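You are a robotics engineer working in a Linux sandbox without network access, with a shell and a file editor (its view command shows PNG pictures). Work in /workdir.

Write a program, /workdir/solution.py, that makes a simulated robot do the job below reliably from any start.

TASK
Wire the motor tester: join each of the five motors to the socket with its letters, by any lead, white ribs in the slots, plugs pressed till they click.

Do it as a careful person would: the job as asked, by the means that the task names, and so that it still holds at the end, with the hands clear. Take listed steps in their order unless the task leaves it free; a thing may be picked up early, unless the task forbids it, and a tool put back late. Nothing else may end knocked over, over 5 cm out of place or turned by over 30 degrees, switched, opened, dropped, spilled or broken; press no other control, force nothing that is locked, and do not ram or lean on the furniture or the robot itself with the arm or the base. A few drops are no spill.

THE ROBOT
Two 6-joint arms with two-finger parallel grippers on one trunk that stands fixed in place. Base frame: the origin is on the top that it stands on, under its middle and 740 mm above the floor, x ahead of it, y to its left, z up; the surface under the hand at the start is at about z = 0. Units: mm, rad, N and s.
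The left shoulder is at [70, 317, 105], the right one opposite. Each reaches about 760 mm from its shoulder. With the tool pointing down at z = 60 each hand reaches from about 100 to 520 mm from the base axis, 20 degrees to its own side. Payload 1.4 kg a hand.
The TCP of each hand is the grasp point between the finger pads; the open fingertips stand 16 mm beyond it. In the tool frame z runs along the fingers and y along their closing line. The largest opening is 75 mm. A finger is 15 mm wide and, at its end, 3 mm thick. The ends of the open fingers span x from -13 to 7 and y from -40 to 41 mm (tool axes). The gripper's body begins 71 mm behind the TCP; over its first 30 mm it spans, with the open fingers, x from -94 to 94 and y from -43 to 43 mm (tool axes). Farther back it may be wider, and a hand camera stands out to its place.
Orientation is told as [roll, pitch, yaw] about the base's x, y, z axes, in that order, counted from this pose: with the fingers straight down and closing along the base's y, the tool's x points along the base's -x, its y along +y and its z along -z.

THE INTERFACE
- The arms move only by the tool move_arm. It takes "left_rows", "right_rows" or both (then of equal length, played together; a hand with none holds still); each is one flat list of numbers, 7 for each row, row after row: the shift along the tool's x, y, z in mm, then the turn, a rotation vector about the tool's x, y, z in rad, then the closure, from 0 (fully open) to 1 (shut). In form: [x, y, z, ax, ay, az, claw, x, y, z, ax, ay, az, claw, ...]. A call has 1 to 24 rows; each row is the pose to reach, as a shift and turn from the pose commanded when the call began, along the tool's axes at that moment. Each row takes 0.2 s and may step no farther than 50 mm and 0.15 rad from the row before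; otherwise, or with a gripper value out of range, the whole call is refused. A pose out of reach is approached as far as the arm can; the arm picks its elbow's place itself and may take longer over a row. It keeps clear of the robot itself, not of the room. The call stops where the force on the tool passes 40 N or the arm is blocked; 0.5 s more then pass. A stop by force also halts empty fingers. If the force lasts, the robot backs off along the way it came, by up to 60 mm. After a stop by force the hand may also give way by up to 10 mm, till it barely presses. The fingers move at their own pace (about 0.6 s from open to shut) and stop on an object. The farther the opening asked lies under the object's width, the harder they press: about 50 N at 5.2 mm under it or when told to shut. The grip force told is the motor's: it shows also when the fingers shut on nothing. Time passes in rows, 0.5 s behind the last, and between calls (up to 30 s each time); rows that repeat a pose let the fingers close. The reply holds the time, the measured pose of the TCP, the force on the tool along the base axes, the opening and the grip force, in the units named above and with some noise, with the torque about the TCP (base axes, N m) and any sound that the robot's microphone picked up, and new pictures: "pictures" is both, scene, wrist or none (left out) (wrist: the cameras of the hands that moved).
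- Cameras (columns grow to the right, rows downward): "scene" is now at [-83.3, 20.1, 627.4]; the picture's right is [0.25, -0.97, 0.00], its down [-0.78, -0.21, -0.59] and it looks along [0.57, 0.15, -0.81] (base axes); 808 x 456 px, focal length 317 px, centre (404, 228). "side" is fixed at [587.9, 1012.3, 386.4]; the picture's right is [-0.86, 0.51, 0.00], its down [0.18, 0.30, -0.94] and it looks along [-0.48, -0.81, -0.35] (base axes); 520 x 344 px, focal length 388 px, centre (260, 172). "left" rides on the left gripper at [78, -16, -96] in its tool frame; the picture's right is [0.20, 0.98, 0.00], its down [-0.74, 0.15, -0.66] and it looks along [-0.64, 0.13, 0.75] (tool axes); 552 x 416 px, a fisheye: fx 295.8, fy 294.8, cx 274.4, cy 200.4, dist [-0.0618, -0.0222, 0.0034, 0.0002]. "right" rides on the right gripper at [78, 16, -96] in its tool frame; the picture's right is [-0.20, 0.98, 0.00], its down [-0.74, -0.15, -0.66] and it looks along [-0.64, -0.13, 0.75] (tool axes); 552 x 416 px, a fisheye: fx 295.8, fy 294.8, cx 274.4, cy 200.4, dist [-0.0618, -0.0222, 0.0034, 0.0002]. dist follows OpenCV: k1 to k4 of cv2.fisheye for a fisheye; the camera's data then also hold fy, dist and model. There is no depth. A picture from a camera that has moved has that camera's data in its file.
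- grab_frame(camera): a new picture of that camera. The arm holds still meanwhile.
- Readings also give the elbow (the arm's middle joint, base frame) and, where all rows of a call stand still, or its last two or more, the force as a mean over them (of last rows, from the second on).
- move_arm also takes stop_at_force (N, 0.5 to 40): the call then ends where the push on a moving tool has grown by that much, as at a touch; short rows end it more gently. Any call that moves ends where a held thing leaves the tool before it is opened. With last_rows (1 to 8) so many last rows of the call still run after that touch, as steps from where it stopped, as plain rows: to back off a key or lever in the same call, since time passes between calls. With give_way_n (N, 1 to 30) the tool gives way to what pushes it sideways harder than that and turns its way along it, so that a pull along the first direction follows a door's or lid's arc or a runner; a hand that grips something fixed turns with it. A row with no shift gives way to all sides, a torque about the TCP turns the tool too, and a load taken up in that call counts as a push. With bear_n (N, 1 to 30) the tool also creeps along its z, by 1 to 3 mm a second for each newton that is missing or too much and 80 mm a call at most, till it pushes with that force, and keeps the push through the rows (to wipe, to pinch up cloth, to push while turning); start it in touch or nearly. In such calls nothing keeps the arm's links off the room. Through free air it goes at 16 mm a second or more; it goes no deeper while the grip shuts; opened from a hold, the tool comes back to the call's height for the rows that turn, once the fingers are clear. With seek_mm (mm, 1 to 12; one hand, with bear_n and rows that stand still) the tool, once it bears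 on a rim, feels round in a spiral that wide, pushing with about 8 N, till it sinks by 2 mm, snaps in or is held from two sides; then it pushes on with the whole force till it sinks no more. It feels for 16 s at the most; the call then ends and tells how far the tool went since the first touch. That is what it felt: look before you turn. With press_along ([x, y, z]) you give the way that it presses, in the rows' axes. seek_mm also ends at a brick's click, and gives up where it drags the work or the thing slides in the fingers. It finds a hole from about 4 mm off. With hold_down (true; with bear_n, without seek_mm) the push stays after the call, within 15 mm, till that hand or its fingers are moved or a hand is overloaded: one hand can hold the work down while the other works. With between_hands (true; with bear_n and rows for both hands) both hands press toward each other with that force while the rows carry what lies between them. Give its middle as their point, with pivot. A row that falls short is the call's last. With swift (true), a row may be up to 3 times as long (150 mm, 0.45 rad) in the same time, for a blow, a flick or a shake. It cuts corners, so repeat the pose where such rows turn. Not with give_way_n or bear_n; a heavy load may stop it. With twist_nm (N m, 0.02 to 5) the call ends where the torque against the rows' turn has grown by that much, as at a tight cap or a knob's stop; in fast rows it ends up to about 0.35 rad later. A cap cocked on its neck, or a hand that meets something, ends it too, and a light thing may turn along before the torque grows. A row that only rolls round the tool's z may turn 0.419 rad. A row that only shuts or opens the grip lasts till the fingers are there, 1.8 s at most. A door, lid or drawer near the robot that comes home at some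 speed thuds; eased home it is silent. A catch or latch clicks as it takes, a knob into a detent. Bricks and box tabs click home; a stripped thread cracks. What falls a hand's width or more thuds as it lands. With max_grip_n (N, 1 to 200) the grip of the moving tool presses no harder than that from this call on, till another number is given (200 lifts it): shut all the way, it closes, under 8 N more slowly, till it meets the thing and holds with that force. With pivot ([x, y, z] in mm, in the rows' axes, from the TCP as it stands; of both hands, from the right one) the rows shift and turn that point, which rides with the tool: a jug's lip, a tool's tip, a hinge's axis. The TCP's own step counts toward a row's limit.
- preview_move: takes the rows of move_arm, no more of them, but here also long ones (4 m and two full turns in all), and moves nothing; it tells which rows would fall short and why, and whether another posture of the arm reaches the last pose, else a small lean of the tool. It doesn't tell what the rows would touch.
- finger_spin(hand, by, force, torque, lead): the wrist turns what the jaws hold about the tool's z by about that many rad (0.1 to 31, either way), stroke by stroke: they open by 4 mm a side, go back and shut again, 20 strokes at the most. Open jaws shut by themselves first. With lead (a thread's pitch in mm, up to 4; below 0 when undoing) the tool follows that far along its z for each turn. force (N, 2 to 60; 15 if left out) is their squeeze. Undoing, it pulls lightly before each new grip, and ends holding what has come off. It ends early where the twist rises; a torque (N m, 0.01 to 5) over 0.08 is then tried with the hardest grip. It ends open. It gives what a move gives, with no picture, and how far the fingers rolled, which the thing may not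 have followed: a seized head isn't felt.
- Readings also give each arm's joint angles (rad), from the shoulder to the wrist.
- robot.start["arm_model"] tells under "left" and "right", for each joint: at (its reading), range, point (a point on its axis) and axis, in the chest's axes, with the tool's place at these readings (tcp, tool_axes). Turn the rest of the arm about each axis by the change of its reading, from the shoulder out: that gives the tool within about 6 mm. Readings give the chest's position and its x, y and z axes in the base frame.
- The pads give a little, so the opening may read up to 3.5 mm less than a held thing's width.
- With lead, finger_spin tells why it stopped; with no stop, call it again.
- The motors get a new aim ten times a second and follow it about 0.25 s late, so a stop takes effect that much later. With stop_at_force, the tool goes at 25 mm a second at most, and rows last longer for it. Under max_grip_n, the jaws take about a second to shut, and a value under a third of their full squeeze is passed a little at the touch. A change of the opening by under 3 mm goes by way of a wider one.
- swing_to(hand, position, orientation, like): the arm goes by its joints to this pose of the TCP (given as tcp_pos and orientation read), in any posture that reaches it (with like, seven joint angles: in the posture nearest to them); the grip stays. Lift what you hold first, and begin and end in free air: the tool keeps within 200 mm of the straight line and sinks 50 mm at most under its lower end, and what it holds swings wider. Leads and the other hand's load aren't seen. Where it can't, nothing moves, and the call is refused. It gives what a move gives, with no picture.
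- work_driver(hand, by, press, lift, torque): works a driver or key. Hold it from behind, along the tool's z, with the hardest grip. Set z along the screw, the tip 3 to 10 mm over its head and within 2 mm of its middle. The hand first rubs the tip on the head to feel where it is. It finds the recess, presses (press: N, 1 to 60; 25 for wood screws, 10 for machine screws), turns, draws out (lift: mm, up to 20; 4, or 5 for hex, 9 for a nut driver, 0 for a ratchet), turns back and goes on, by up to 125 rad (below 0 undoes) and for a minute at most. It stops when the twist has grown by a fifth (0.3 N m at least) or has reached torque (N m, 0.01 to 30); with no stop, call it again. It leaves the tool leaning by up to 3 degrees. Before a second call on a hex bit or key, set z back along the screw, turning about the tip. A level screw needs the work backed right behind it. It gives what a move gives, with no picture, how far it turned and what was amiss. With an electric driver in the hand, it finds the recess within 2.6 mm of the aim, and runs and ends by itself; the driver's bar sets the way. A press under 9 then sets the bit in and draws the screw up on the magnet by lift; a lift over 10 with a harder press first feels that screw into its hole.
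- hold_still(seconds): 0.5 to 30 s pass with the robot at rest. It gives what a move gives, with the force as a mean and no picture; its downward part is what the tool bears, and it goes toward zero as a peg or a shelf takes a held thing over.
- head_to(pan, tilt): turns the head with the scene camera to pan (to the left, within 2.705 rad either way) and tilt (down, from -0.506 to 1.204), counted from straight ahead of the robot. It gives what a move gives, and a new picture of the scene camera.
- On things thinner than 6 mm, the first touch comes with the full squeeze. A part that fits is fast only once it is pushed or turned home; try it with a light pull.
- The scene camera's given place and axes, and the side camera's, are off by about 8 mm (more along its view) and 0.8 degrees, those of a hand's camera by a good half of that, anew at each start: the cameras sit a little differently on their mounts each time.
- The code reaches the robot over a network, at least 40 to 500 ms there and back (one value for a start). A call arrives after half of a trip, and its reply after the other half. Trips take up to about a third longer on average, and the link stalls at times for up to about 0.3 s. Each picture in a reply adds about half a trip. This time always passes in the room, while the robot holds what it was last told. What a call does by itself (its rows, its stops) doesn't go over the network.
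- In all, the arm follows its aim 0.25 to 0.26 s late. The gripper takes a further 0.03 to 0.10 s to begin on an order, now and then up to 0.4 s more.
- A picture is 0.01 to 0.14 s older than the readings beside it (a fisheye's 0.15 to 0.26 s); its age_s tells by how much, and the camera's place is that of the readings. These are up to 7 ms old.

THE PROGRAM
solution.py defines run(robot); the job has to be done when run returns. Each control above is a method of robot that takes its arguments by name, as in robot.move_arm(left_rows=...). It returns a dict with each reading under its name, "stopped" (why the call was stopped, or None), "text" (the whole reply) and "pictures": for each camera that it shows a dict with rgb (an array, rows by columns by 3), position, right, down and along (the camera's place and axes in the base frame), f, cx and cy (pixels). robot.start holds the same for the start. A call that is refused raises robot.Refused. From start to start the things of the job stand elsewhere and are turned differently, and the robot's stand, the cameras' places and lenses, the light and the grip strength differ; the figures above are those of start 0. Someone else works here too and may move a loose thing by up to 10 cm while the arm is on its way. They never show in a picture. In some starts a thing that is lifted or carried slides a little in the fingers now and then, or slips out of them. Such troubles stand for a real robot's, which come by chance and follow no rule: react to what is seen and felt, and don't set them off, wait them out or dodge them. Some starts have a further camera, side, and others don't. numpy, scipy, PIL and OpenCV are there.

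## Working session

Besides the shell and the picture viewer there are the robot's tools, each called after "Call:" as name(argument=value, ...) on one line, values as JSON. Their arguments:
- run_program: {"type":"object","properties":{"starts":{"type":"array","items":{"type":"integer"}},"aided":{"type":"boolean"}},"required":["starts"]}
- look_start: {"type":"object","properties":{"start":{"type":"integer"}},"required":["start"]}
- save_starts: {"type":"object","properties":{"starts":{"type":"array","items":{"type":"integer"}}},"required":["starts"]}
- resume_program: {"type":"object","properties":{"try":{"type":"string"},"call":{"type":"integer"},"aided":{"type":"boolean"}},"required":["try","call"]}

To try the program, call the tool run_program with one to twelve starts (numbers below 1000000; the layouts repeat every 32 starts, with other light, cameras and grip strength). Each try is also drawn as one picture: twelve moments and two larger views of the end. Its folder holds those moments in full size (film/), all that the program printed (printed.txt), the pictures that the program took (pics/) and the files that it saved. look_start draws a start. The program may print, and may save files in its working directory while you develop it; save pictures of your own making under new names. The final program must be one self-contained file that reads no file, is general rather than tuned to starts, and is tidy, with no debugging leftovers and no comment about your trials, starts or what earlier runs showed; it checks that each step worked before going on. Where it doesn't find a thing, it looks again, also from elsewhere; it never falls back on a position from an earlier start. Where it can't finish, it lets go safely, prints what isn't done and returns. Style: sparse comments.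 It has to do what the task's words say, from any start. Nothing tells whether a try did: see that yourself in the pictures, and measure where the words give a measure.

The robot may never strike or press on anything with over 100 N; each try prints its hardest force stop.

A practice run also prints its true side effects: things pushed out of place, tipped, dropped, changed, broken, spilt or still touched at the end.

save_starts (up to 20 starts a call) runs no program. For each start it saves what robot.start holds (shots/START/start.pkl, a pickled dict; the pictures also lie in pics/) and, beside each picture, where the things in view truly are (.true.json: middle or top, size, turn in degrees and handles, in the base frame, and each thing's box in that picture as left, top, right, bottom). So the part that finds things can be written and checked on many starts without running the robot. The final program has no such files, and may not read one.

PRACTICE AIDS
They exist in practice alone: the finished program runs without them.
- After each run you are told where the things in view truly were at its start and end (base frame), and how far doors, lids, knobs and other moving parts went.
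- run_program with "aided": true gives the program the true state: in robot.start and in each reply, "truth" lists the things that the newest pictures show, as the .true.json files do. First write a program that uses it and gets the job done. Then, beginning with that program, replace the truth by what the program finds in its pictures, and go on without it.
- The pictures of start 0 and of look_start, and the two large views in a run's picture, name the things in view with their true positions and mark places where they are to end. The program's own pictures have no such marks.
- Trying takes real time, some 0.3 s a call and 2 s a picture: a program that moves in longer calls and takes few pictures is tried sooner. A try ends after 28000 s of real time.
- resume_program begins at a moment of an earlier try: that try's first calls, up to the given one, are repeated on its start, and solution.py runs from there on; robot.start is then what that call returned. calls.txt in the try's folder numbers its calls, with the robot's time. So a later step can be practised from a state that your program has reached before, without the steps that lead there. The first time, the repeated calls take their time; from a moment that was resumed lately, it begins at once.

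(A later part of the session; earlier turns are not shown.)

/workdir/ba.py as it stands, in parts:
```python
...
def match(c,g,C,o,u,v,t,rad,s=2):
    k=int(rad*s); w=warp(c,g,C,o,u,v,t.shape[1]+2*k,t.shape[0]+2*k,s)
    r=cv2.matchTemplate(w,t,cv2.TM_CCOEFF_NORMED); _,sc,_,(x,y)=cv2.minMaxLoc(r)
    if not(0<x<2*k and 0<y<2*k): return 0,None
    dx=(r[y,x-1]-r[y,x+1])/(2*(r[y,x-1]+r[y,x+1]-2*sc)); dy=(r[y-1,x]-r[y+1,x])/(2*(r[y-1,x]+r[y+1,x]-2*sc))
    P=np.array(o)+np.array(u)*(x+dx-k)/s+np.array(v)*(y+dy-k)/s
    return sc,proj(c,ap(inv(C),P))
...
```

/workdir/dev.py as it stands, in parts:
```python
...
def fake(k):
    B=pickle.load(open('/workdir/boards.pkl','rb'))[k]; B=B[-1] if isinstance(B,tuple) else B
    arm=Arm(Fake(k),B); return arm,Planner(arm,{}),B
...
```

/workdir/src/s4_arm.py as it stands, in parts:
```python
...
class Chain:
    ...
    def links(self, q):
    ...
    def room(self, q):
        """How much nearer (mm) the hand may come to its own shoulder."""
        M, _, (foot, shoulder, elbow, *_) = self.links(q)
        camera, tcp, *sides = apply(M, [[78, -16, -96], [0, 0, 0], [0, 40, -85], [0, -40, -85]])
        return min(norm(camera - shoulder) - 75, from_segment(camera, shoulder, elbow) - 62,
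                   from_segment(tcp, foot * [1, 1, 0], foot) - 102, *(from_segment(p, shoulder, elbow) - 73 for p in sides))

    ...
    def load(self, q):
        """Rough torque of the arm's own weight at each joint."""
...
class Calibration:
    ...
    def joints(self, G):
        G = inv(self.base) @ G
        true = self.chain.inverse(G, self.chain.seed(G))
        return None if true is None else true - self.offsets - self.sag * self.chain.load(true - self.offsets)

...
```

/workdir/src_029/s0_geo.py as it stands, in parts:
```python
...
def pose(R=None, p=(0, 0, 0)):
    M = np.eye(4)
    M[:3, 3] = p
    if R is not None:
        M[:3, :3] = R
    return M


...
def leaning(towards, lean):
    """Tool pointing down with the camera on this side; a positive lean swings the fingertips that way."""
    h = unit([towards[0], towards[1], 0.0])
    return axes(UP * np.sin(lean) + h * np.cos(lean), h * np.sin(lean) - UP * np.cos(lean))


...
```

View /workdir/runs/030_start6/film.png

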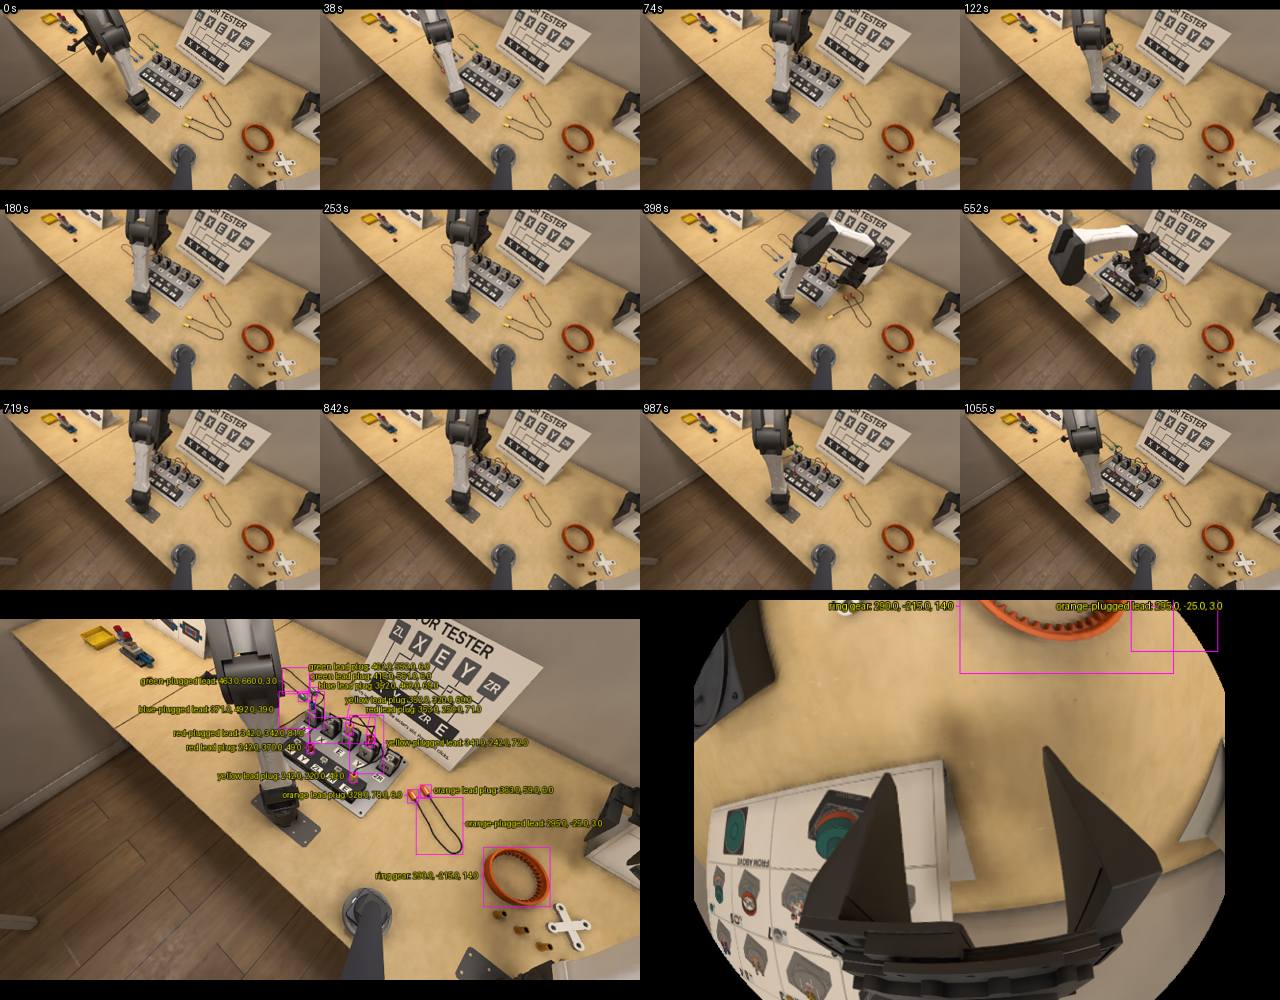

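```bash
cd /workdir && grep -n -B12 "something is in the way" runs/030_start6/log.txt | grep -v "fix\|snap" | cut -c1-250 | head -40; ls runs/030_start6/film | head -20; cat full.py
```

```text
84-    go q [ -850.   288.  1766.  1077.  1352. -1137.] way [  -1.   24.  110. -134.   -0.   -1.] lag [ 0.8 12.5  7.1 -3.8  0.7 -4.4] err [-0.7  1.  -1.7] 
86-  near [-39.8 226.1   9. ] [-0.9  0.3  0.1] [ 0.3  0.9 -0. ] 0.87 gap -0.2 <[-40. 226.   8.] y164 t89> <[ 55. 140.  69.] y-90 t1>
88-    go q [ -788.   308.  1839.   981.  1461. -1075.] way [  65.   20.   77. -105.  110.   65.] lag [  7.   12.   11.3 -12.   11.    9.8] err [-1.   0.1  0.8] 
90-  near [-40.9 226.6  10.3] [-0.9  0.3  0.2] [0.3 1.  0. ] 0.87 gap -0.2 <[-40. 226.   8.] y164 t89> <[ 55. 140.  69.] y-90 t1>
92-    go q [ -738.   316.  1850.   951.  1567. -1010.] way [ 46.  37.  25. -51.  96.  62.] lag [  2.9  41.   25.2 -34.2   0.9   5.7] err [ 0.9  1.3 12.5] 
93-    go q [ -739.   317.  1850.   951.  1567. -1009.] way [ -4.  29.  14. -22. -10.  -4.] lag [ -5.8  40.3  25.3 -33.6 -16.  -11.4] err [ 0.6  1.7 12.3] 
94-    go q [ -739.   317.  1849.   951.  1567. -1009.] way [ -3.  28.  14. -22. -10.  -5.] lag [ -5.6  40.2  25.8 -34.  -16.  -11.2] err [ 0.6  1.8 12.4] 
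95-  down [ 0.6  1.8 11.4] [16.8  0.   5.8] 100 axis [ 0.  0. -1.] [-0.8, -2.8, 9.5] <[-40. 226.   8.] y164 t89> <[ 55. 140.  69.] y-90 t1>
96:  !! something is in the way of the hand
--
109-    go q [ -832.   232.  1836.  1008.  1401. -1095.] way [  -1.   26.  110. -135.   -0.   -1.] lag [ 3.  13.6  5.8 -6.3 -3.5 -4.8] err [-3.1  1.3 -0.5] 
111-  near [-41.4 227.2  10.4] [-0.9  0.3  0.2] [0.3 1.  0. ] 0.87 gap -0.2 <[-40. 226.   8.] y164 t89> <[ 55. 140.  69.] y-90 t1>
113-    go q [ -746.   307.  1858.   957.  1561. -1015.] way [ 91.  79.  18. -52. 161.  84.] lag [ 6.2 17.7  2.4 -7.8 12.5  8.5] err [-1.8  0.1  0.4] 
115-  near [-40.9 226.7  11.2] [-0.9  0.3  0.2] [0.3 1.  0.1] 0.87 gap -0.2 <[-40. 226.   8.] y164 t89> <[ 55. 140.  69.] y-90 t1>
117-    go q [-704.  311. 1877.  919. 1653. -955.] way [ 34.  19.  39. -71.  62.  53.] lag [ -1.2  32.5  22.6 -40.9 -17.2   2.2] err [-1.6  1.8 10.6] 
118-    go q [-707.  312. 1877.  919. 1650. -959.] way [ -7.  15.  20. -33. -30.  -6.] lag [ -9.5  32.   23.  -41.  -33.4  -5.3] err [-2.   2.3 10.4] 
119-    go q [-707.  311. 1878.  917. 1651. -958.] way [ -4.  14.  20. -33. -27.  -3.] lag [-10.2  32.7  22.3 -39.5 -34.5  -5.9] err [-1.8  2.4 10.5] 
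120-  down [-1.8  2.4  9.5] [16.8 -0.   6.5] 100 axis [-0.   0.1 -1. ] [0.7, -0.8, 9.7] <[-40. 226.   8.] y164 t89> <[ 55. 140.  69.] y-90 t1>
121:  !! something is in the way of the hand
--
167-    go q [ -727.   158.  1963.   895.  1638. -1128.] way [  -1.   32.  106. -138.   -0.   -1.] lag [ 0.3 16.1  2.  -5.6  3.9  1.4] err [-0.9 -1.2 -1.4] 
169-  near [-48.1 237.5  12.6] [-0.9  0.3  0.2] [0.3 0.9 0.3] 0.86 gap -0.1 <[-47. 237.  10.] y-109 t90> <[ 55. 140.  69.] y-90 t1>
171-    go q [ -707.   287.  1910.   888.  1693. -1002.] way [ 19. 126. -52.  -6.  58. 128.] lag [  0.7  12.4 -12.3  -4.7   5.7   4.4] err [ 0.7 -0.5 -1.2] 
173-  near [-47.8 238.   12.3] [-0.9  0.3  0.2] [0.3 0.9 0.3] 0.86 gap -0.0 <[-47. 237.  10.] y-109 t90> <[ 55. 140.  69.] y-90 t1>
175-    go q [-714.  269. 1941.  828. 1684. -992.] way [-17.  -1.  46. -79. -21.   7.] lag [-12.7   9.1  18.3 -24.4 -19.1   1.1] err [2.6 0.5 9.3] 
176-    go q [-714.  267. 1945.  824. 1684. -992.] way [-10.  17.  15. -20. -12.  -3.] lag [-12.5  31.1  14.2 -19.8 -19.4  -6.7] err [2.4 0.5 8.9] 
177-    go q [-714.  268. 1945.  824. 1684. -992.] way [-10.  19.  11. -15. -13.  -3.] lag [-12.2  30.9  14.5 -19.9 -19.4  -6.5] err [2.4 0.6 8.9] 
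178-  down [2.4 0.6 7.9] [16.8 -0.   6.7] 100 axis [ 0.   0.1 -1. ] [-0.3, -2.7, 5.8] <[-47. 238.  10.] y-109 t90> <[ 55. 140.  69.] y-90 t1>
179:  !! something is in the way of the hand
00_0s.png
01_38s.png
02_74s.png
03_122s.png
04_180s.png
05_253s.png
06_398s.png
07_552s.png
08_719s.png
09_842s.png
10_987s.png
11_1055s.png
from dev import *
# full.py RUN start:snap ... -> v/a.png (whole wrist pictures)
ims=[]
for a in sys.argv[2:]:
    s,n=a.split(':'); d=records(sys.argv[1],int(s))[int(n)]; im=cv2.imread(d['pic']); im=(255*(im/255.)**.75).astype(np.uint8); cv2.putText(im,a,(4,16),0,.6,(0,0,255),2); ims.append(im)
mosaic(ims,3 if len(ims)>4 else 2)
```

```bash
cd /workdir && cat dev.py | cut -c1-220; awk '/^==.* t 745/,/does not click/' runs/030_start0/log.txt | grep -v " go q\|creep" | cut -c1-200 | sed -n 1,42p
```

```text
import glob,json,pickle,sys,time
for f in sorted(glob.glob('/workdir/src/s[0-9]*.py'))+['/workdir/src/dbg.py']: exec(compile(open(f).read(),f,'exec'))
def load(p):
    p=p.replace('.png','')
    c=json.load(open(p+'.json')); c['rgb']=cv2.cvtColor(cv2.imread(p+'.png'),cv2.COLOR_BGR2RGB); return c
def mosaic(ims,n,out='/workdir/v/a.png'):
    h=max(i.shape[0] for i in ims); w=max(i.shape[1] for i in ims); M=np.zeros(((len(ims)+n-1)//n*h,n*w,3),np.uint8)
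    for k,i in enumerate(ims):
        if i.ndim==2: i=cv2.cvtColor(i,cv2.COLOR_GRAY2BGR)
        M[k//n*h:k//n*h+i.shape[0],k%n*w:k%n*w+i.shape[1]]=i
    cv2.imwrite(out,M)
def draw(v,P,r=45,s=4,text='',parts=None):
    m=v.pixels(P[:3,3]).round().astype(int); im=cv2.copyMakeBorder(v.cam['rgb'][...,::-1],r,r,r,r,0); m=np.clip(m,0,np.array(v.cam['rgb'].shape[1::-1])-1)
    t=cv2.resize(im[m[1]:m[1]+2*r,m[0]:m[0]+2*r],None,fx=s,fy=s,interpolation=cv2.INTER_CUBIC); X=v.X@P
    for V in parts or PLUG+[RELIEF]+[RIB]*int(-X[:3,0]@X[:3,3]>0):
        h=hull(v.cam,apply(X,V)); cv2.polylines(t,[np.int32(((h[1]-m+r+.5)*s-.5)*16)],True,(0,255,255),1,cv2.LINE_AA,4)
    cv2.putText(t,text,(3,14),0,.5,(255,255,255),1); return t
def dbg(*a): print(*a)
class Fake:
    class Refused(Exception): pass
    def __init__(s,k): s.start=pickle.load(open(f'/workdir/shots/{k}/start.pkl','rb'))
    def swing_to(s,**a): return s.start
def fake(k):
    B=pickle.load(open('/workdir/boards.pkl','rb'))[k]; B=B[-1] if isinstance(B,tuple) else B
    arm=Arm(Fake(k),B); return arm,Planner(arm,{}),B
def true_plugs(k,B):
    out={}
    for f in glob.glob(f'/workdir/shots/{k}/pics/*.true.json'):
        for t in json.load(open(f))['things']:
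            if t['name'].endswith('lead plug'):
                y=rad(t['yaw']); out[(t['name'].split()[0],tuple(t['centre']))]=inv(B)@pose(axes(UP,[np.sin(y),-np.cos(y),0]),np.array(t['centre'])+[0,0,.3])
    return out
def mkview(d,C=None):
    cam=dict(d['cam'],rgb=cv2.imdecode(d['png'],1)); return View(cam,d['C'] if C is None else C,d['bench'],d['hidden'])
def perr(P,T):
    c,yaw,tilt=min(T,key=lambda t:norm(t[0]-P[:3,3])); w=-P[:3,1]; y=rad(yaw)
    return P[:3,3]-c, deg(np.arccos(-P[2,2]))-tilt, deg(np.arcsin(np.clip(w@[-np.sin(y),np.cos(y),0],-1,1))), w@[np.cos(y),np.sin(y),0]
def records(run,start):
    out=[]; f=open(f'/workdir/runs/{run}_start{start}/views.pkl','rb')
    while True:
        try: out.append(pickle.load(f))
        except EOFError: break
    pics=sorted(glob.glob(f'/workdir/runs/{run}_start{start}/pics/*_left.json')); pos=np.array([json.load(open(p))['position'] for p in pics])
    B=pickle.load(open('/workdir/boards.pkl','rb'))[start%32]; B=B[-1] if isinstance(B,tuple) else B
    O=np.r_[np.round((B[:2,3]-[297,270])/50)*50+[297,270],0]
    for d in out:
        k=np.argmin(norm(pos-d['cam']['position'],axis=1)); d['pic']=pics[k][:-5]+'.png'
        tj=pics[k][:-5]+'.true.json'
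        d['O']=O
    return out
def rview(d,C=None):
    cam=dict(d['cam'],rgb=cv2.cvtColor(cv2.imread(d['pic']),cv2.COLOR_BGR2RGB)); return View(cam,d['C'] if C is None else C,d['bench'],d['hidden'])
== ('blue', ('motor', 1), ('box', 0), 1) [('motor', 0), ('box', 0)] t 745.8 call 270
   fix 9 [ 0.7  0.2 -0.3 -0.   0.  -0. ] call 271
  rise ('motor', 0) [ 0.2 -0.7  1.1] 0.85 <[-55. 101.  49.] y-90 t4> <[ 55. 140.  71.] y-87 t1>
      snap 118
  HEARD pop call 274
  held [-1.1  0.8 20.3] 0 0 0.92 w 15.2 31.8 <[-55. 101.  49.] y-90 t4> <[ 54. 140. 109.] y-89 t1> T[ 0. -0. 18.]
      snap 119
   fix 10 [ 0.6  0.4  0.1  0.1 -0.1 -0.1] call 276
  held [-0.2  0.8 19.2] 1 0 0.96 w 15.2 32.1 <[-55. 101.  49.] y-90 t2> <[52. 70. 97.] y-89 t2> T[ 1.  0. 17.]
      snap 120
   fix 11 [-0.5  0.2 -0.1  0.1 -0.2  0.1] call 277
  held [-0.3  0.9 19.4] 1 0 0.95 w 15.2 32.2 <[-55. 101.  49.] y-90 t2> <[52. 75. 79.] y-89 t2> T[ 1. -2. 17.]
      snap 121
  felt -2.0 lag [-1.9 -0.3  3.7] nose [-3.1 -1.9 -0.6] mid [-3.   6.1 15.4] <[-55. 101.  49.] y-90 t2> <[52. 75. 79.] y-89 t2>
   fix 9 [ 0.4  0.1  0.2  0.1 -0.  -0.1] call 278
  held [ 0.5  0.6 17.7] 0 0 0.94 w 15.2 31.9 <[-55. 100.  49.] y-90 t2> <[55. 70. 82.] y-89 t2> T[ 1. -0. 18.]
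      snap 122
  miss [0.9 1.1 3.2]
   fix 10 [ 0.1  0.1  0.2  0.  -0.1 -0. ] call 279
  held [ 0.6  0.7 17.5] 0 0 0.95 w 15.2 32.1 <[-55. 100.  49.] y-90 t2> <[53. 68. 81.] y-89 t2> T[ 1.  0. 18.]
      snap 123
  miss [-1.1 -1.7  2. ]
   fix 10 [ 0.5  0.2  0.2  0.1 -0.1 -0.1] call 280
  held [ 0.6  0.7 17.6] 0 0 0.94 w 15.2 31.7 <[-55. 100.  49.] y-90 t2> <[55. 71. 83.] y-90 t2> T[ 1.  0. 17.]
      snap 124
  miss [0.8 1.6 3.4]
   fix 9 [ 0.4  0.2  0.2  0.  -0.1 -0. ] call 281
  held [ 0.7  0.4 17.6] 1 0 0.95 w 15.2 32.2 <[-55. 100.  49.] y-90 t2> <[56. 69. 82.] y-89 t2> T[ 1.  0. 18.]
      snap 125
  miss [ 1.3 -0.7  3.1]
  light 1.0 [2.4, 1.0, 7.7]
  pressed False [-2.4 -1.7 -1. ] [2.4, 1.0, 7.7] <[-55. 100.  49.] y-90 t2> <[52. 68. 79.] y-89 t3>
   fix 9 [-0.7  0.   0.5  0.1 -0.2  0.1] call 283
  held [ 0.4  0.6 17.7] 0 0 0.94 w 15.2 32.0 <[-55. 100.  49.] y-90 t2> <[55. 68. 94.] y-89 t2> T[ 1. -1. 18.]
      snap 126
   fix 10 [-0.4  0.2 -0.1  0.1 -0.2  0. ] call 284
  held [ 0.8  0.5 17.5] 0 0 0.95 w 15.2 32.0 <[-55. 100.  49.] y-90 t1> <[55. 78. 79.] y-89 t3> T[ 1. -1. 17.]
      snap 127
  felt 0.0 lag [1.2 0.3 5. ] nose [ 0.6  0.5 -0.6] mid [ 0.6  8.4 15.4] <[-55. 100.  49.] y-90 t1> <[55. 78. 79.] y-89 t3>
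   fix 10 [-0.1  0.1  0.3  0.  -0.1 -0.2] call 285
  held [ 0.5  0.6 17.6] 0 0 0.94 w 15.2 32.4 <[-55. 100.  49.] y-90 t1> <[55. 74. 80.] y-89 t2> T[ 1. -0. 18.]
      snap 128
```

```bash
cd /workdir && python3 full.py 030 0:120 0:125 0:126 0:128; awk '/^==.* t 745/,/does not click/' runs/030_start0/log.txt | grep "miss\|light\|pressed" | cut -c1-150; awk '/^==.* t 574/,/does not click/' runs/030_start10/log.txt | grep "miss\|light\|pressed" | cut -c1-150
```

```text
  miss [0.9 1.1 3.2]
  miss [-1.1 -1.7  2. ]
  miss [0.8 1.6 3.4]
  miss [ 1.3 -0.7  3.1]
  light 1.0 [2.4, 1.0, 7.7]
  pressed False [-2.4 -1.7 -1. ] [2.4, 1.0, 7.7] <[-55. 100.  49.] y-90 t2> <[52. 68. 79.] y-89 t3>
  miss [0.3 4.4 1.3]
  miss [ 0.4 -1.1  5.4]
  light 0.8 [3.2, 0.4, 9.5]
  pressed False [-2.8 -1.4 -0.8] [3.2, 0.4, 9.5] <[-55. 100.  49.] y-90 t1> <[52. 68. 79.] y-90 t3>
  miss [0.7 2.7 3.4]
  miss [-0.3 -0.1  2.7]
  light 0.6 [2.8, 0.5, 8.6]
  pressed False [-3.4 -0.3 -0.6] [2.8, 0.5, 8.6] <[-55. 100.  49.] y-90 t1> <[51. 69. 79.] y-89 t3>
  miss [0.2 3.8 2.5]
  miss [ 1.  -1.9  3.1]
  miss [-0.6 -0.5  3.7]
  light 0.8 [4.3, -0.3, 9.2]
  pressed False [-2.8 -0.8 -0.8] [4.3, -0.3, 9.2] <[-55. 100.  49.] y-90 t1> <[52. 68. 79.] y-90 t3>
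  miss [0.5 2.9 3.2]
  miss [-0.  -0.4  2.9]
  light 0.8 [3.5, 0.6, 8.3]
  pressed False [-2.1 -1.4 -0.8] [3.5, 0.6, 8.3] <[-55. 100.  49.] y-90 t1> <[52. 68. 79.] y-90 t3>
  miss [ 1.  -0.5  3.4]
  light 1.2 [3.6, -0.5, 9.5]
  pressed False [ 0.1 -4.3 -1.2] [3.6, -0.5, 9.5] <[-55. 100.  49.] y-90 t2> <[55. 64. 79.] y-90 t3>
  miss [0.8 1.4 3. ]
  miss [ 0.2 -1.1  3.4]
  light 0.4 [3.9, -0.7, 9.3]
  pressed False [-0.1 -5.3 -0.4] [3.9, -0.7, 9.3] <[-55. 100.  49.] y-90 t2> <[54. 63. 79.] y-90 t1>
  miss [1.2 2.3 3.1]
  miss [-0.5 -1.4  2.8]
  miss [ 0.5 -1.7  3.1]
  miss [0.1 0.6 3.4]
  light 0.5 [3.1, -0.3, 9.6]
  pressed False [-1.9 -1.4 -0.5] [3.1, -0.3, 9.6] <[-55. 100.  49.] y-90 t1> <[53. 68. 79.] y-90 t3>
  miss [0.6 2.2 3.4]
  miss [ 0.2 -1.   2.5]
  light 1.1 [3.0, 0.7, 8.3]
  pressed False [-3.  -1.9 -1.1] [3.0, 0.7, 8.3] <[-55. 100.  49.] y-90 t1> <[53. 68. 78.] y-89 t3>
  miss [1.3 0.7 3. ]
  miss [-0.  -0.9  2.7]
  light 0.8 [0.8, 0.0, 7.4]
  pressed False [-2.4 -2.5 -0.8] [0.8, 0.0, 7.4] <[-55. 100.  49.] y-90 t1> <[53. 67. 79.] y-90 t2>
```

View /workdir/v/a.png

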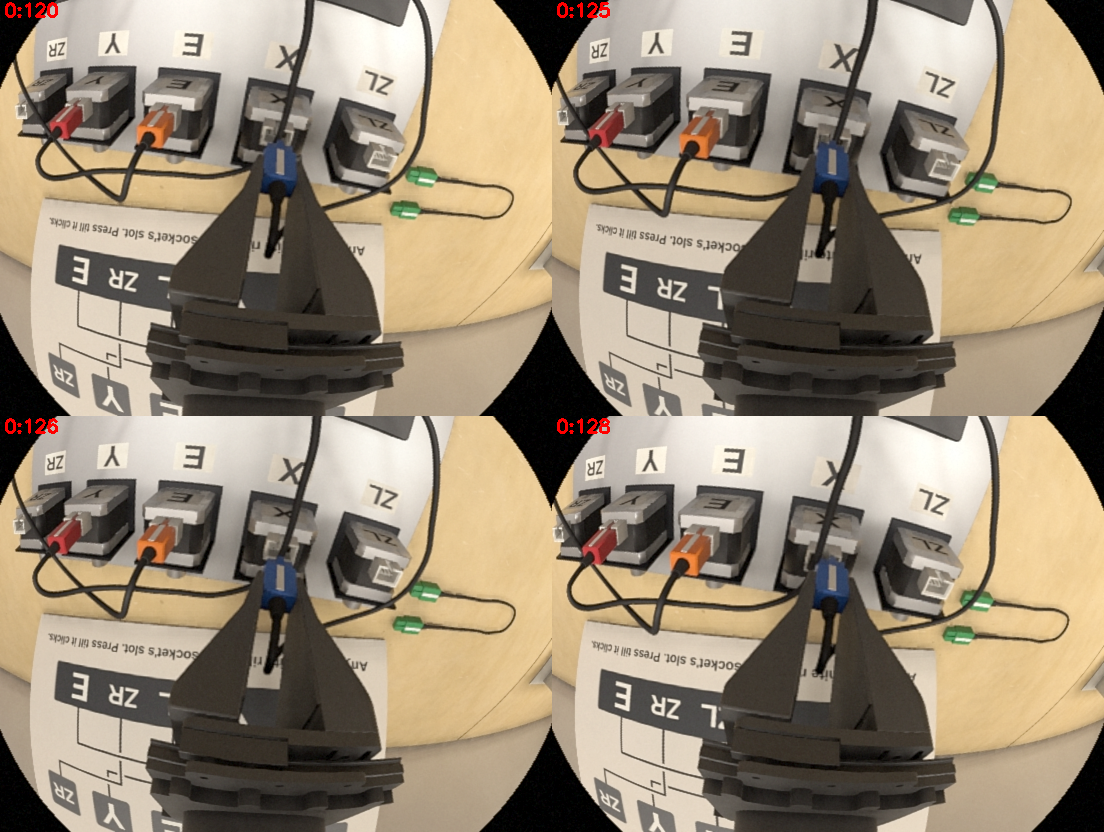

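```bash
cd /workdir; grep -n -B2 -A3 "short" runs/030_start2/log.txt | grep -v "fix\|snap" | cut -c1-210 | head -30; python3 - <<'EOF'
import pickle
s=pickle.load(open('/workdir/shots/2/start.pkl','rb')); m=s['arm_model']['left']
print(m['range']); print(m['point']); print(m['at'])
EOF
```

```text
43-  throw [-125.  225.  145.] [-125.  225.  145.]
44:  short 20.95594132738544 stopped in row 5 (left hand): the arm was blocked (upper arm on the robot's body); the commanded pose is now the measured one [-122.4  266.5  276.7]
45-  !! stopped in row 5 (left hand): the arm was blocked (upper arm on the robot's body); the commanded pose is now the measured one
46-  lay [-129.2  289.    43.5] [-0.7  0.6 -0.4]
47-    go q [-1235.  -251.  2284.  1137.  1260. -2008.] way [  38.  250.  392. -345.   40.   43.] lag [  5.2  10.2   8.6  -7.3 -13.1  -1.9] err [-4.1  0.9 -0.7] 
--
236-    go q [ 422. -261. 2244.  987. 1604.  388.] way [  0.  11.  65. -75.   0.   0.] lag [ 1.6 17.1 10.6 -5.4 -9.5  4.7] err [-0.2  1.7  0.4] 
237-    go q [ 425. -248. 2237.  985. 1602.  392.] way [ 1.  6. -2. -1. -8.  2.] lag [ -0.3   9.7  -8.2  -5.1 -12.2   6. ] err [ 1.3  0.  -0.1] 
238:  short 4.722793354753413 stopped in row 2 (left hand): the force on the tool passed its limit at 40 N (the readings are from after the stop); the commanded pose is now the measured one [-54.   50.5  68.1]
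239-  !! stopped in row 2 (left hand): the force on the tool passed its limit at 40 N (the readings are from after the stop); the commanded pose is now the measured one
240-    go q [ 435. -248. 1962. 1269. 1613.  400.] way [   3.    4. -182.  178.    0.    3.] lag [ -2.4   3.9 -13.7   8.   -2.9   4.7] err [-1.  -1.2 -2.1] 
--
263-  throw [-150.  210.  145.] [-150.  210.  145.]
264:  short 36.18569127294728 None [-127.1  214.9  292.6]
265-  !! out of reach
266-  lay [-83.4 228.3  33.5] [-0.4  0.9 -0.4]
267:  short 33.19045972325098 None [-58.2 120.5 111.9]
268-    go q [ -53. -449. 1903. 1398. 1249. -576.] way [ 922.  544. -559.   27.  752. 1006.] lag [-16.1  12.6 -12.9  29.8   4.  -27.9] err [ 3.8 -3.   0.7] 
270-== ('red', ('motor', 3), ('box', 1), 1) [] t 309.2 call 114
--
595-  throw [-125.  225.  145.] [-125.  225.  145.]
596:  short 19.912295582963896 None [-110.8  247.3  283.8]
597-swing refused
598-  !! out of reach
599-  lay [-118.   217.3   47.7] [-0.5  0.8  0.4]
600:  short 44.64672013869331 None [-73.   39.2  96.3]
601-swing refused
602:  short 63.625736231286155 None [-62.8  49.6 132.5]
603-== ('blue', ('motor', 1), ('box', 0), 1) [] t 649.5 call 245
604:  short 167.84089342865767 None [-64.3  48.8 133.3]
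[[-2.58309, 3.01942], [-1.53589, 2.05949], [0.0, 0.0], [0.03491, 3.05433], [-1.53589, 1.53589], [0.03491, 3.10669], [-2.05949, 2.05949]]
[[60.0, 300.0, -40.9], [69.5, 317.6, 0.0], [69.5, 317.6, 0.0], [117.1, 406.2, 244.1], [235.6, 627.0, 214.9], [254.4, 661.8, 141.0], [235.4, 627.2, 105.6]]
[-1.07792, 0.39095, 0.0, 1.53606, 1.21335, 1.58022, -1.08193]
```

```bash
cd /workdir && grep -n "blocked" runs/030_start2/calls.txt | cut -c1-100; sed -n 20,24p runs/030_start2/calls.txt | cut -c1-300; ls runs/030_start2; ls runs/030_start2/film
```

```text
20 56.2 s swing_to
21 60.9 s move_arm
22 61.9 s move_arm
23 63.1 s move_arm
24 65.1 s move_arm
calls.txt
film
film.png
log.txt
pics
printed.txt
snap000.jpg
snap001.jpg
snap002.jpg
snap003.jpg
snap004.jpg
snap005.jpg
snap006.jpg
snap007.jpg
snap008.jpg
snap009.jpg
snap010.jpg
snap011.jpg
snap012.jpg
snap013.jpg
snap014.jpg
snap015.jpg
snap016.jpg
snap017.jpg
snap018.jpg
snap019.jpg
snap020.jpg
snap021.jpg
snap022.jpg
snap023.jpg
snap024.jpg
snap025.jpg
snap026.jpg
snap027.jpg
snap028.jpg
snap029.jpg
snap030.jpg
snap031.jpg
snap032.jpg
snap033.jpg
snap034.jpg
snap035.jpg
snap036.jpg
snap037.jpg
snap038.jpg
snap039.jpg
snap040.jpg
snap041.jpg
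snap042.jpg
snap043.jpg
snap044.jpg
snap045.jpg
snap046.jpg
snap047.jpg
snap048.jpg
snap049.jpg
snap050.jpg
snap051.jpg
snap052.jpg
snap053.jpg
snap054.jpg
snap055.jpg
snap056.jpg
snap057.jpg
snap058.jpg
snap059.jpg
snap060.jpg
snap061.jpg
snap062.jpg
snap063.jpg
snap064.jpg
snap065.jpg
snap066.jpg
snap067.jpg
snap068.jpg
snap069.jpg
snap070.jpg
snap071.jpg
snap072.jpg
snap073.jpg
snap074.jpg
snap075.jpg
snap076.jpg
snap077.jpg
snap078.jpg
snap079.jpg
snap080.jpg
snap081.jpg
snap082.jpg
snap083.jpg
snap084.jpg
snap085.jpg
snap086.jpg
snap087.jpg
snap088.jpg
snap089.jpg
snap090.jpg
snap091.jpg
snap092.jpg
snap093.jpg
snap094.jpg
snap095.jpg
snap096.jpg
snap097.jpg
snap098.jpg
snap099.jpg
snap100.jpg
snap101.jpg
snap102.jpg
snap103.jpg
snap104.jpg
snap105.jpg
snap106.jpg
snap107.jpg
snap108.jpg
snap109.jpg
snap110.jpg
snap111.jpg
snap112.jpg
snap113.jpg
snap114.jpg
snap115.jpg
snap116.jpg
snap117.jpg
snap118.jpg
snap119.jpg
snap120.jpg
snap121.jpg
snap122.jpg
snap123.jpg
snap124.jpg
snap125.jpg
snap126.jpg
snap127.jpg
snap128.jpg
snap129.jpg
snap130.jpg
snap131.jpg
snap132.jpg
snap133.jpg
snap134.jpg
snap135.jpg
snap136.jpg
snap137.jpg
snap138.jpg
snap139.jpg
snap140.jpg
snap141.jpg
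snap142.jpg
snap143.jpg
snap144.jpg
snap145.jpg
snap146.jpg
snap147.jpg
snap148.jpg
snap149.jpg
snap150.jpg
snap151.jpg
snap152.jpg
snap153.jpg
snap154.jpg
solution.py
views.pkl
00_0s.png
01_43s.png
02_83s.png
03_130s.png
04_185s.png
05_267s.png
06_340s.png
07_475s.png
08_652s.png
09_805s.png
10_945s.png
11_1019s.png
```

```bash
cd /workdir && cat > t41.py <<'EOF'
from dev import *
import re
np.set_printoptions(precision=2)
arm,plan,B=fake(2); ch=arm.chain
Q=[]
for f in glob.glob('runs/0[23]*/log.txt'):
    for l in open(f):
        m=re.match(r'\s+go q \[([^\]]*)\]',l)
        if m: Q.append(np.array(m.group(1).split(),float)/1000)
Q=np.array(Q); print(len(Q))
for a in np.arange(-2,1.6,.25):
    s=Q[(Q[:,0]>a)&(Q[:,0]<=a+.25)]
    if len(s): q=s[s[:,1].argmin()]; print(round(a,2),len(s),q,ch.links(q)[2][2].round())
for p in ([-122.4,266.5,276.7],[-127.1,214.9,292.6],[-110.8,247.3,283.8],[-58.2,120.5,111.9],[-73,39,96],[-62.8,49.6,132.5],[-64,48.8,133]):
    G=pose(leaning([-1,0],0),p); q=arm.calibration.joints(G); print(p,q,ch.links(q)[2][2].round(),round(ch.room(q)))
EOF
python3 t41.py; grep -h "short" runs/030*/log.txt | cut -c1-170 | grep -v "held thing\|force on"
```

```text
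7377
-1.75 24 [-1.65 -1.01  2.87 -1.    0.86  1.34] [ 75.  97. 245.]
-1.5 56 [-1.48 -0.55  2.4   1.24  1.56  0.31] [ 49. 182. 330.]
-1.25 342 [-1.08 -0.62  2.19  1.46  1.4   1.82] [ -3. 182. 320.]
-1.0 652 [-0.84 -0.79  1.75  1.45  1.58 -2.04] [-51. 176. 292.]
-0.75 1083 [-0.52 -0.62  1.61  1.52  1.97 -0.74] [-56. 234. 320.]
-0.5 1301 [-0.29 -0.64  1.58  1.51  2.03 -0.45] [-71. 260. 318.]
-0.25 604 [-0.12 -0.7   1.67  1.52  2.22 -0.33] [-89. 283. 307.]
0.0 313 [ 0.2  -0.49  2.27  1.09  1.62  0.18] [-43. 321. 338.]
0.25 706 [ 0.49 -1.17  2.45  0.97  3.08 -0.58] [-137.  404.  207.]
0.5 801 [ 0.52 -1.14  2.41  1.1   3.09 -0.45] [-130.  410.  215.]
0.75 864 [ 0.93 -0.67  2.76  0.33  1.61 -1.87] [-26. 416. 312.]
1.0 455 [ 1.24 -0.46  2.37  1.24  1.52  0.23] [ 28. 392. 342.]
1.25 162 [ 1.36 -0.33  2.28  1.2   1.54  0.74] [ 46. 364. 355.]
1.5 5 [ 1.63 -0.5   2.37  1.28  1.55 -0.56] [ 66. 407. 336.]
[-122.4, 266.5, 276.7] [-0.67 -0.07  1.25  1.96  1.57 -0.68] [ 62. 302. 369.] 57
[-127.1, 214.9, 292.6] [-0.45 -0.14  1.23  2.05  1.57 -0.47] [ 46. 293. 367.] 25
[-110.8, 247.3, 283.8] [-0.56 -0.05  1.2   1.99  1.57 -0.58] [ 65. 303. 369.] 41
[-58.2, 120.5, 111.9] [ 0.09 -0.18  2.04  1.28  1.57  0.07] [ 33. 302. 365.] 42
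[-73, 39, 96] [ 0.45 -0.15  2.08  1.21  1.57  0.43] [ 42. 309. 366.] 73
[-62.8, 49.6, 132.5] [ 0.39 -0.14  1.92  1.35  1.57  0.37] [ 45. 306. 367.] 76
[-64, 48.8, 133] [ 0.4  -0.14  1.93  1.36  1.57  0.38] [ 44. 307. 367.] 76
  short 63.25965725938658 None [ -5.1  64.6 175.8]
  short 242.3980262884791 None [-32.5  42.1 231.3]
  short 19.534163302846405 None [-128.   232.5  196.6]
  short 32.40703778694715 None [-119.3  202.9  164.2]
  short 182.2507105384521 None [-118.6  202.9  163.7]
  short 20.95594132738544 stopped in row 5 (left hand): the arm was blocked (upper arm on the robot's body); the commanded pose is now the measured one [-122.4  266.5  27
  short 36.18569127294728 None [-127.1  214.9  292.6]
  short 33.19045972325098 None [-58.2 120.5 111.9]
  short 19.912295582963896 None [-110.8  247.3  283.8]
  short 44.64672013869331 None [-73.   39.2  96.3]
  short 63.625736231286155 None [-62.8  49.6 132.5]
  short 167.84089342865767 None [-64.3  48.8 133.3]
  short 52.04481497146866 stopped in row 3 (left hand): the arm was blocked (upper arm on the robot's body); the commanded pose is now the measured one [-111.   258.5  24
  short 268.8629804232128 None [-126.3  271.4  291.5]
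  short 4.503612295431986 stopped in row 20 (left hand): the arm was blocked; the commanded pose is now the measured one [ 23.1 229.  288. ]
  short 20.761601135214278 None [-127.4  122.9   73.1]
  short 191.29233786687686 None [-54.  175.9 294. ]
```

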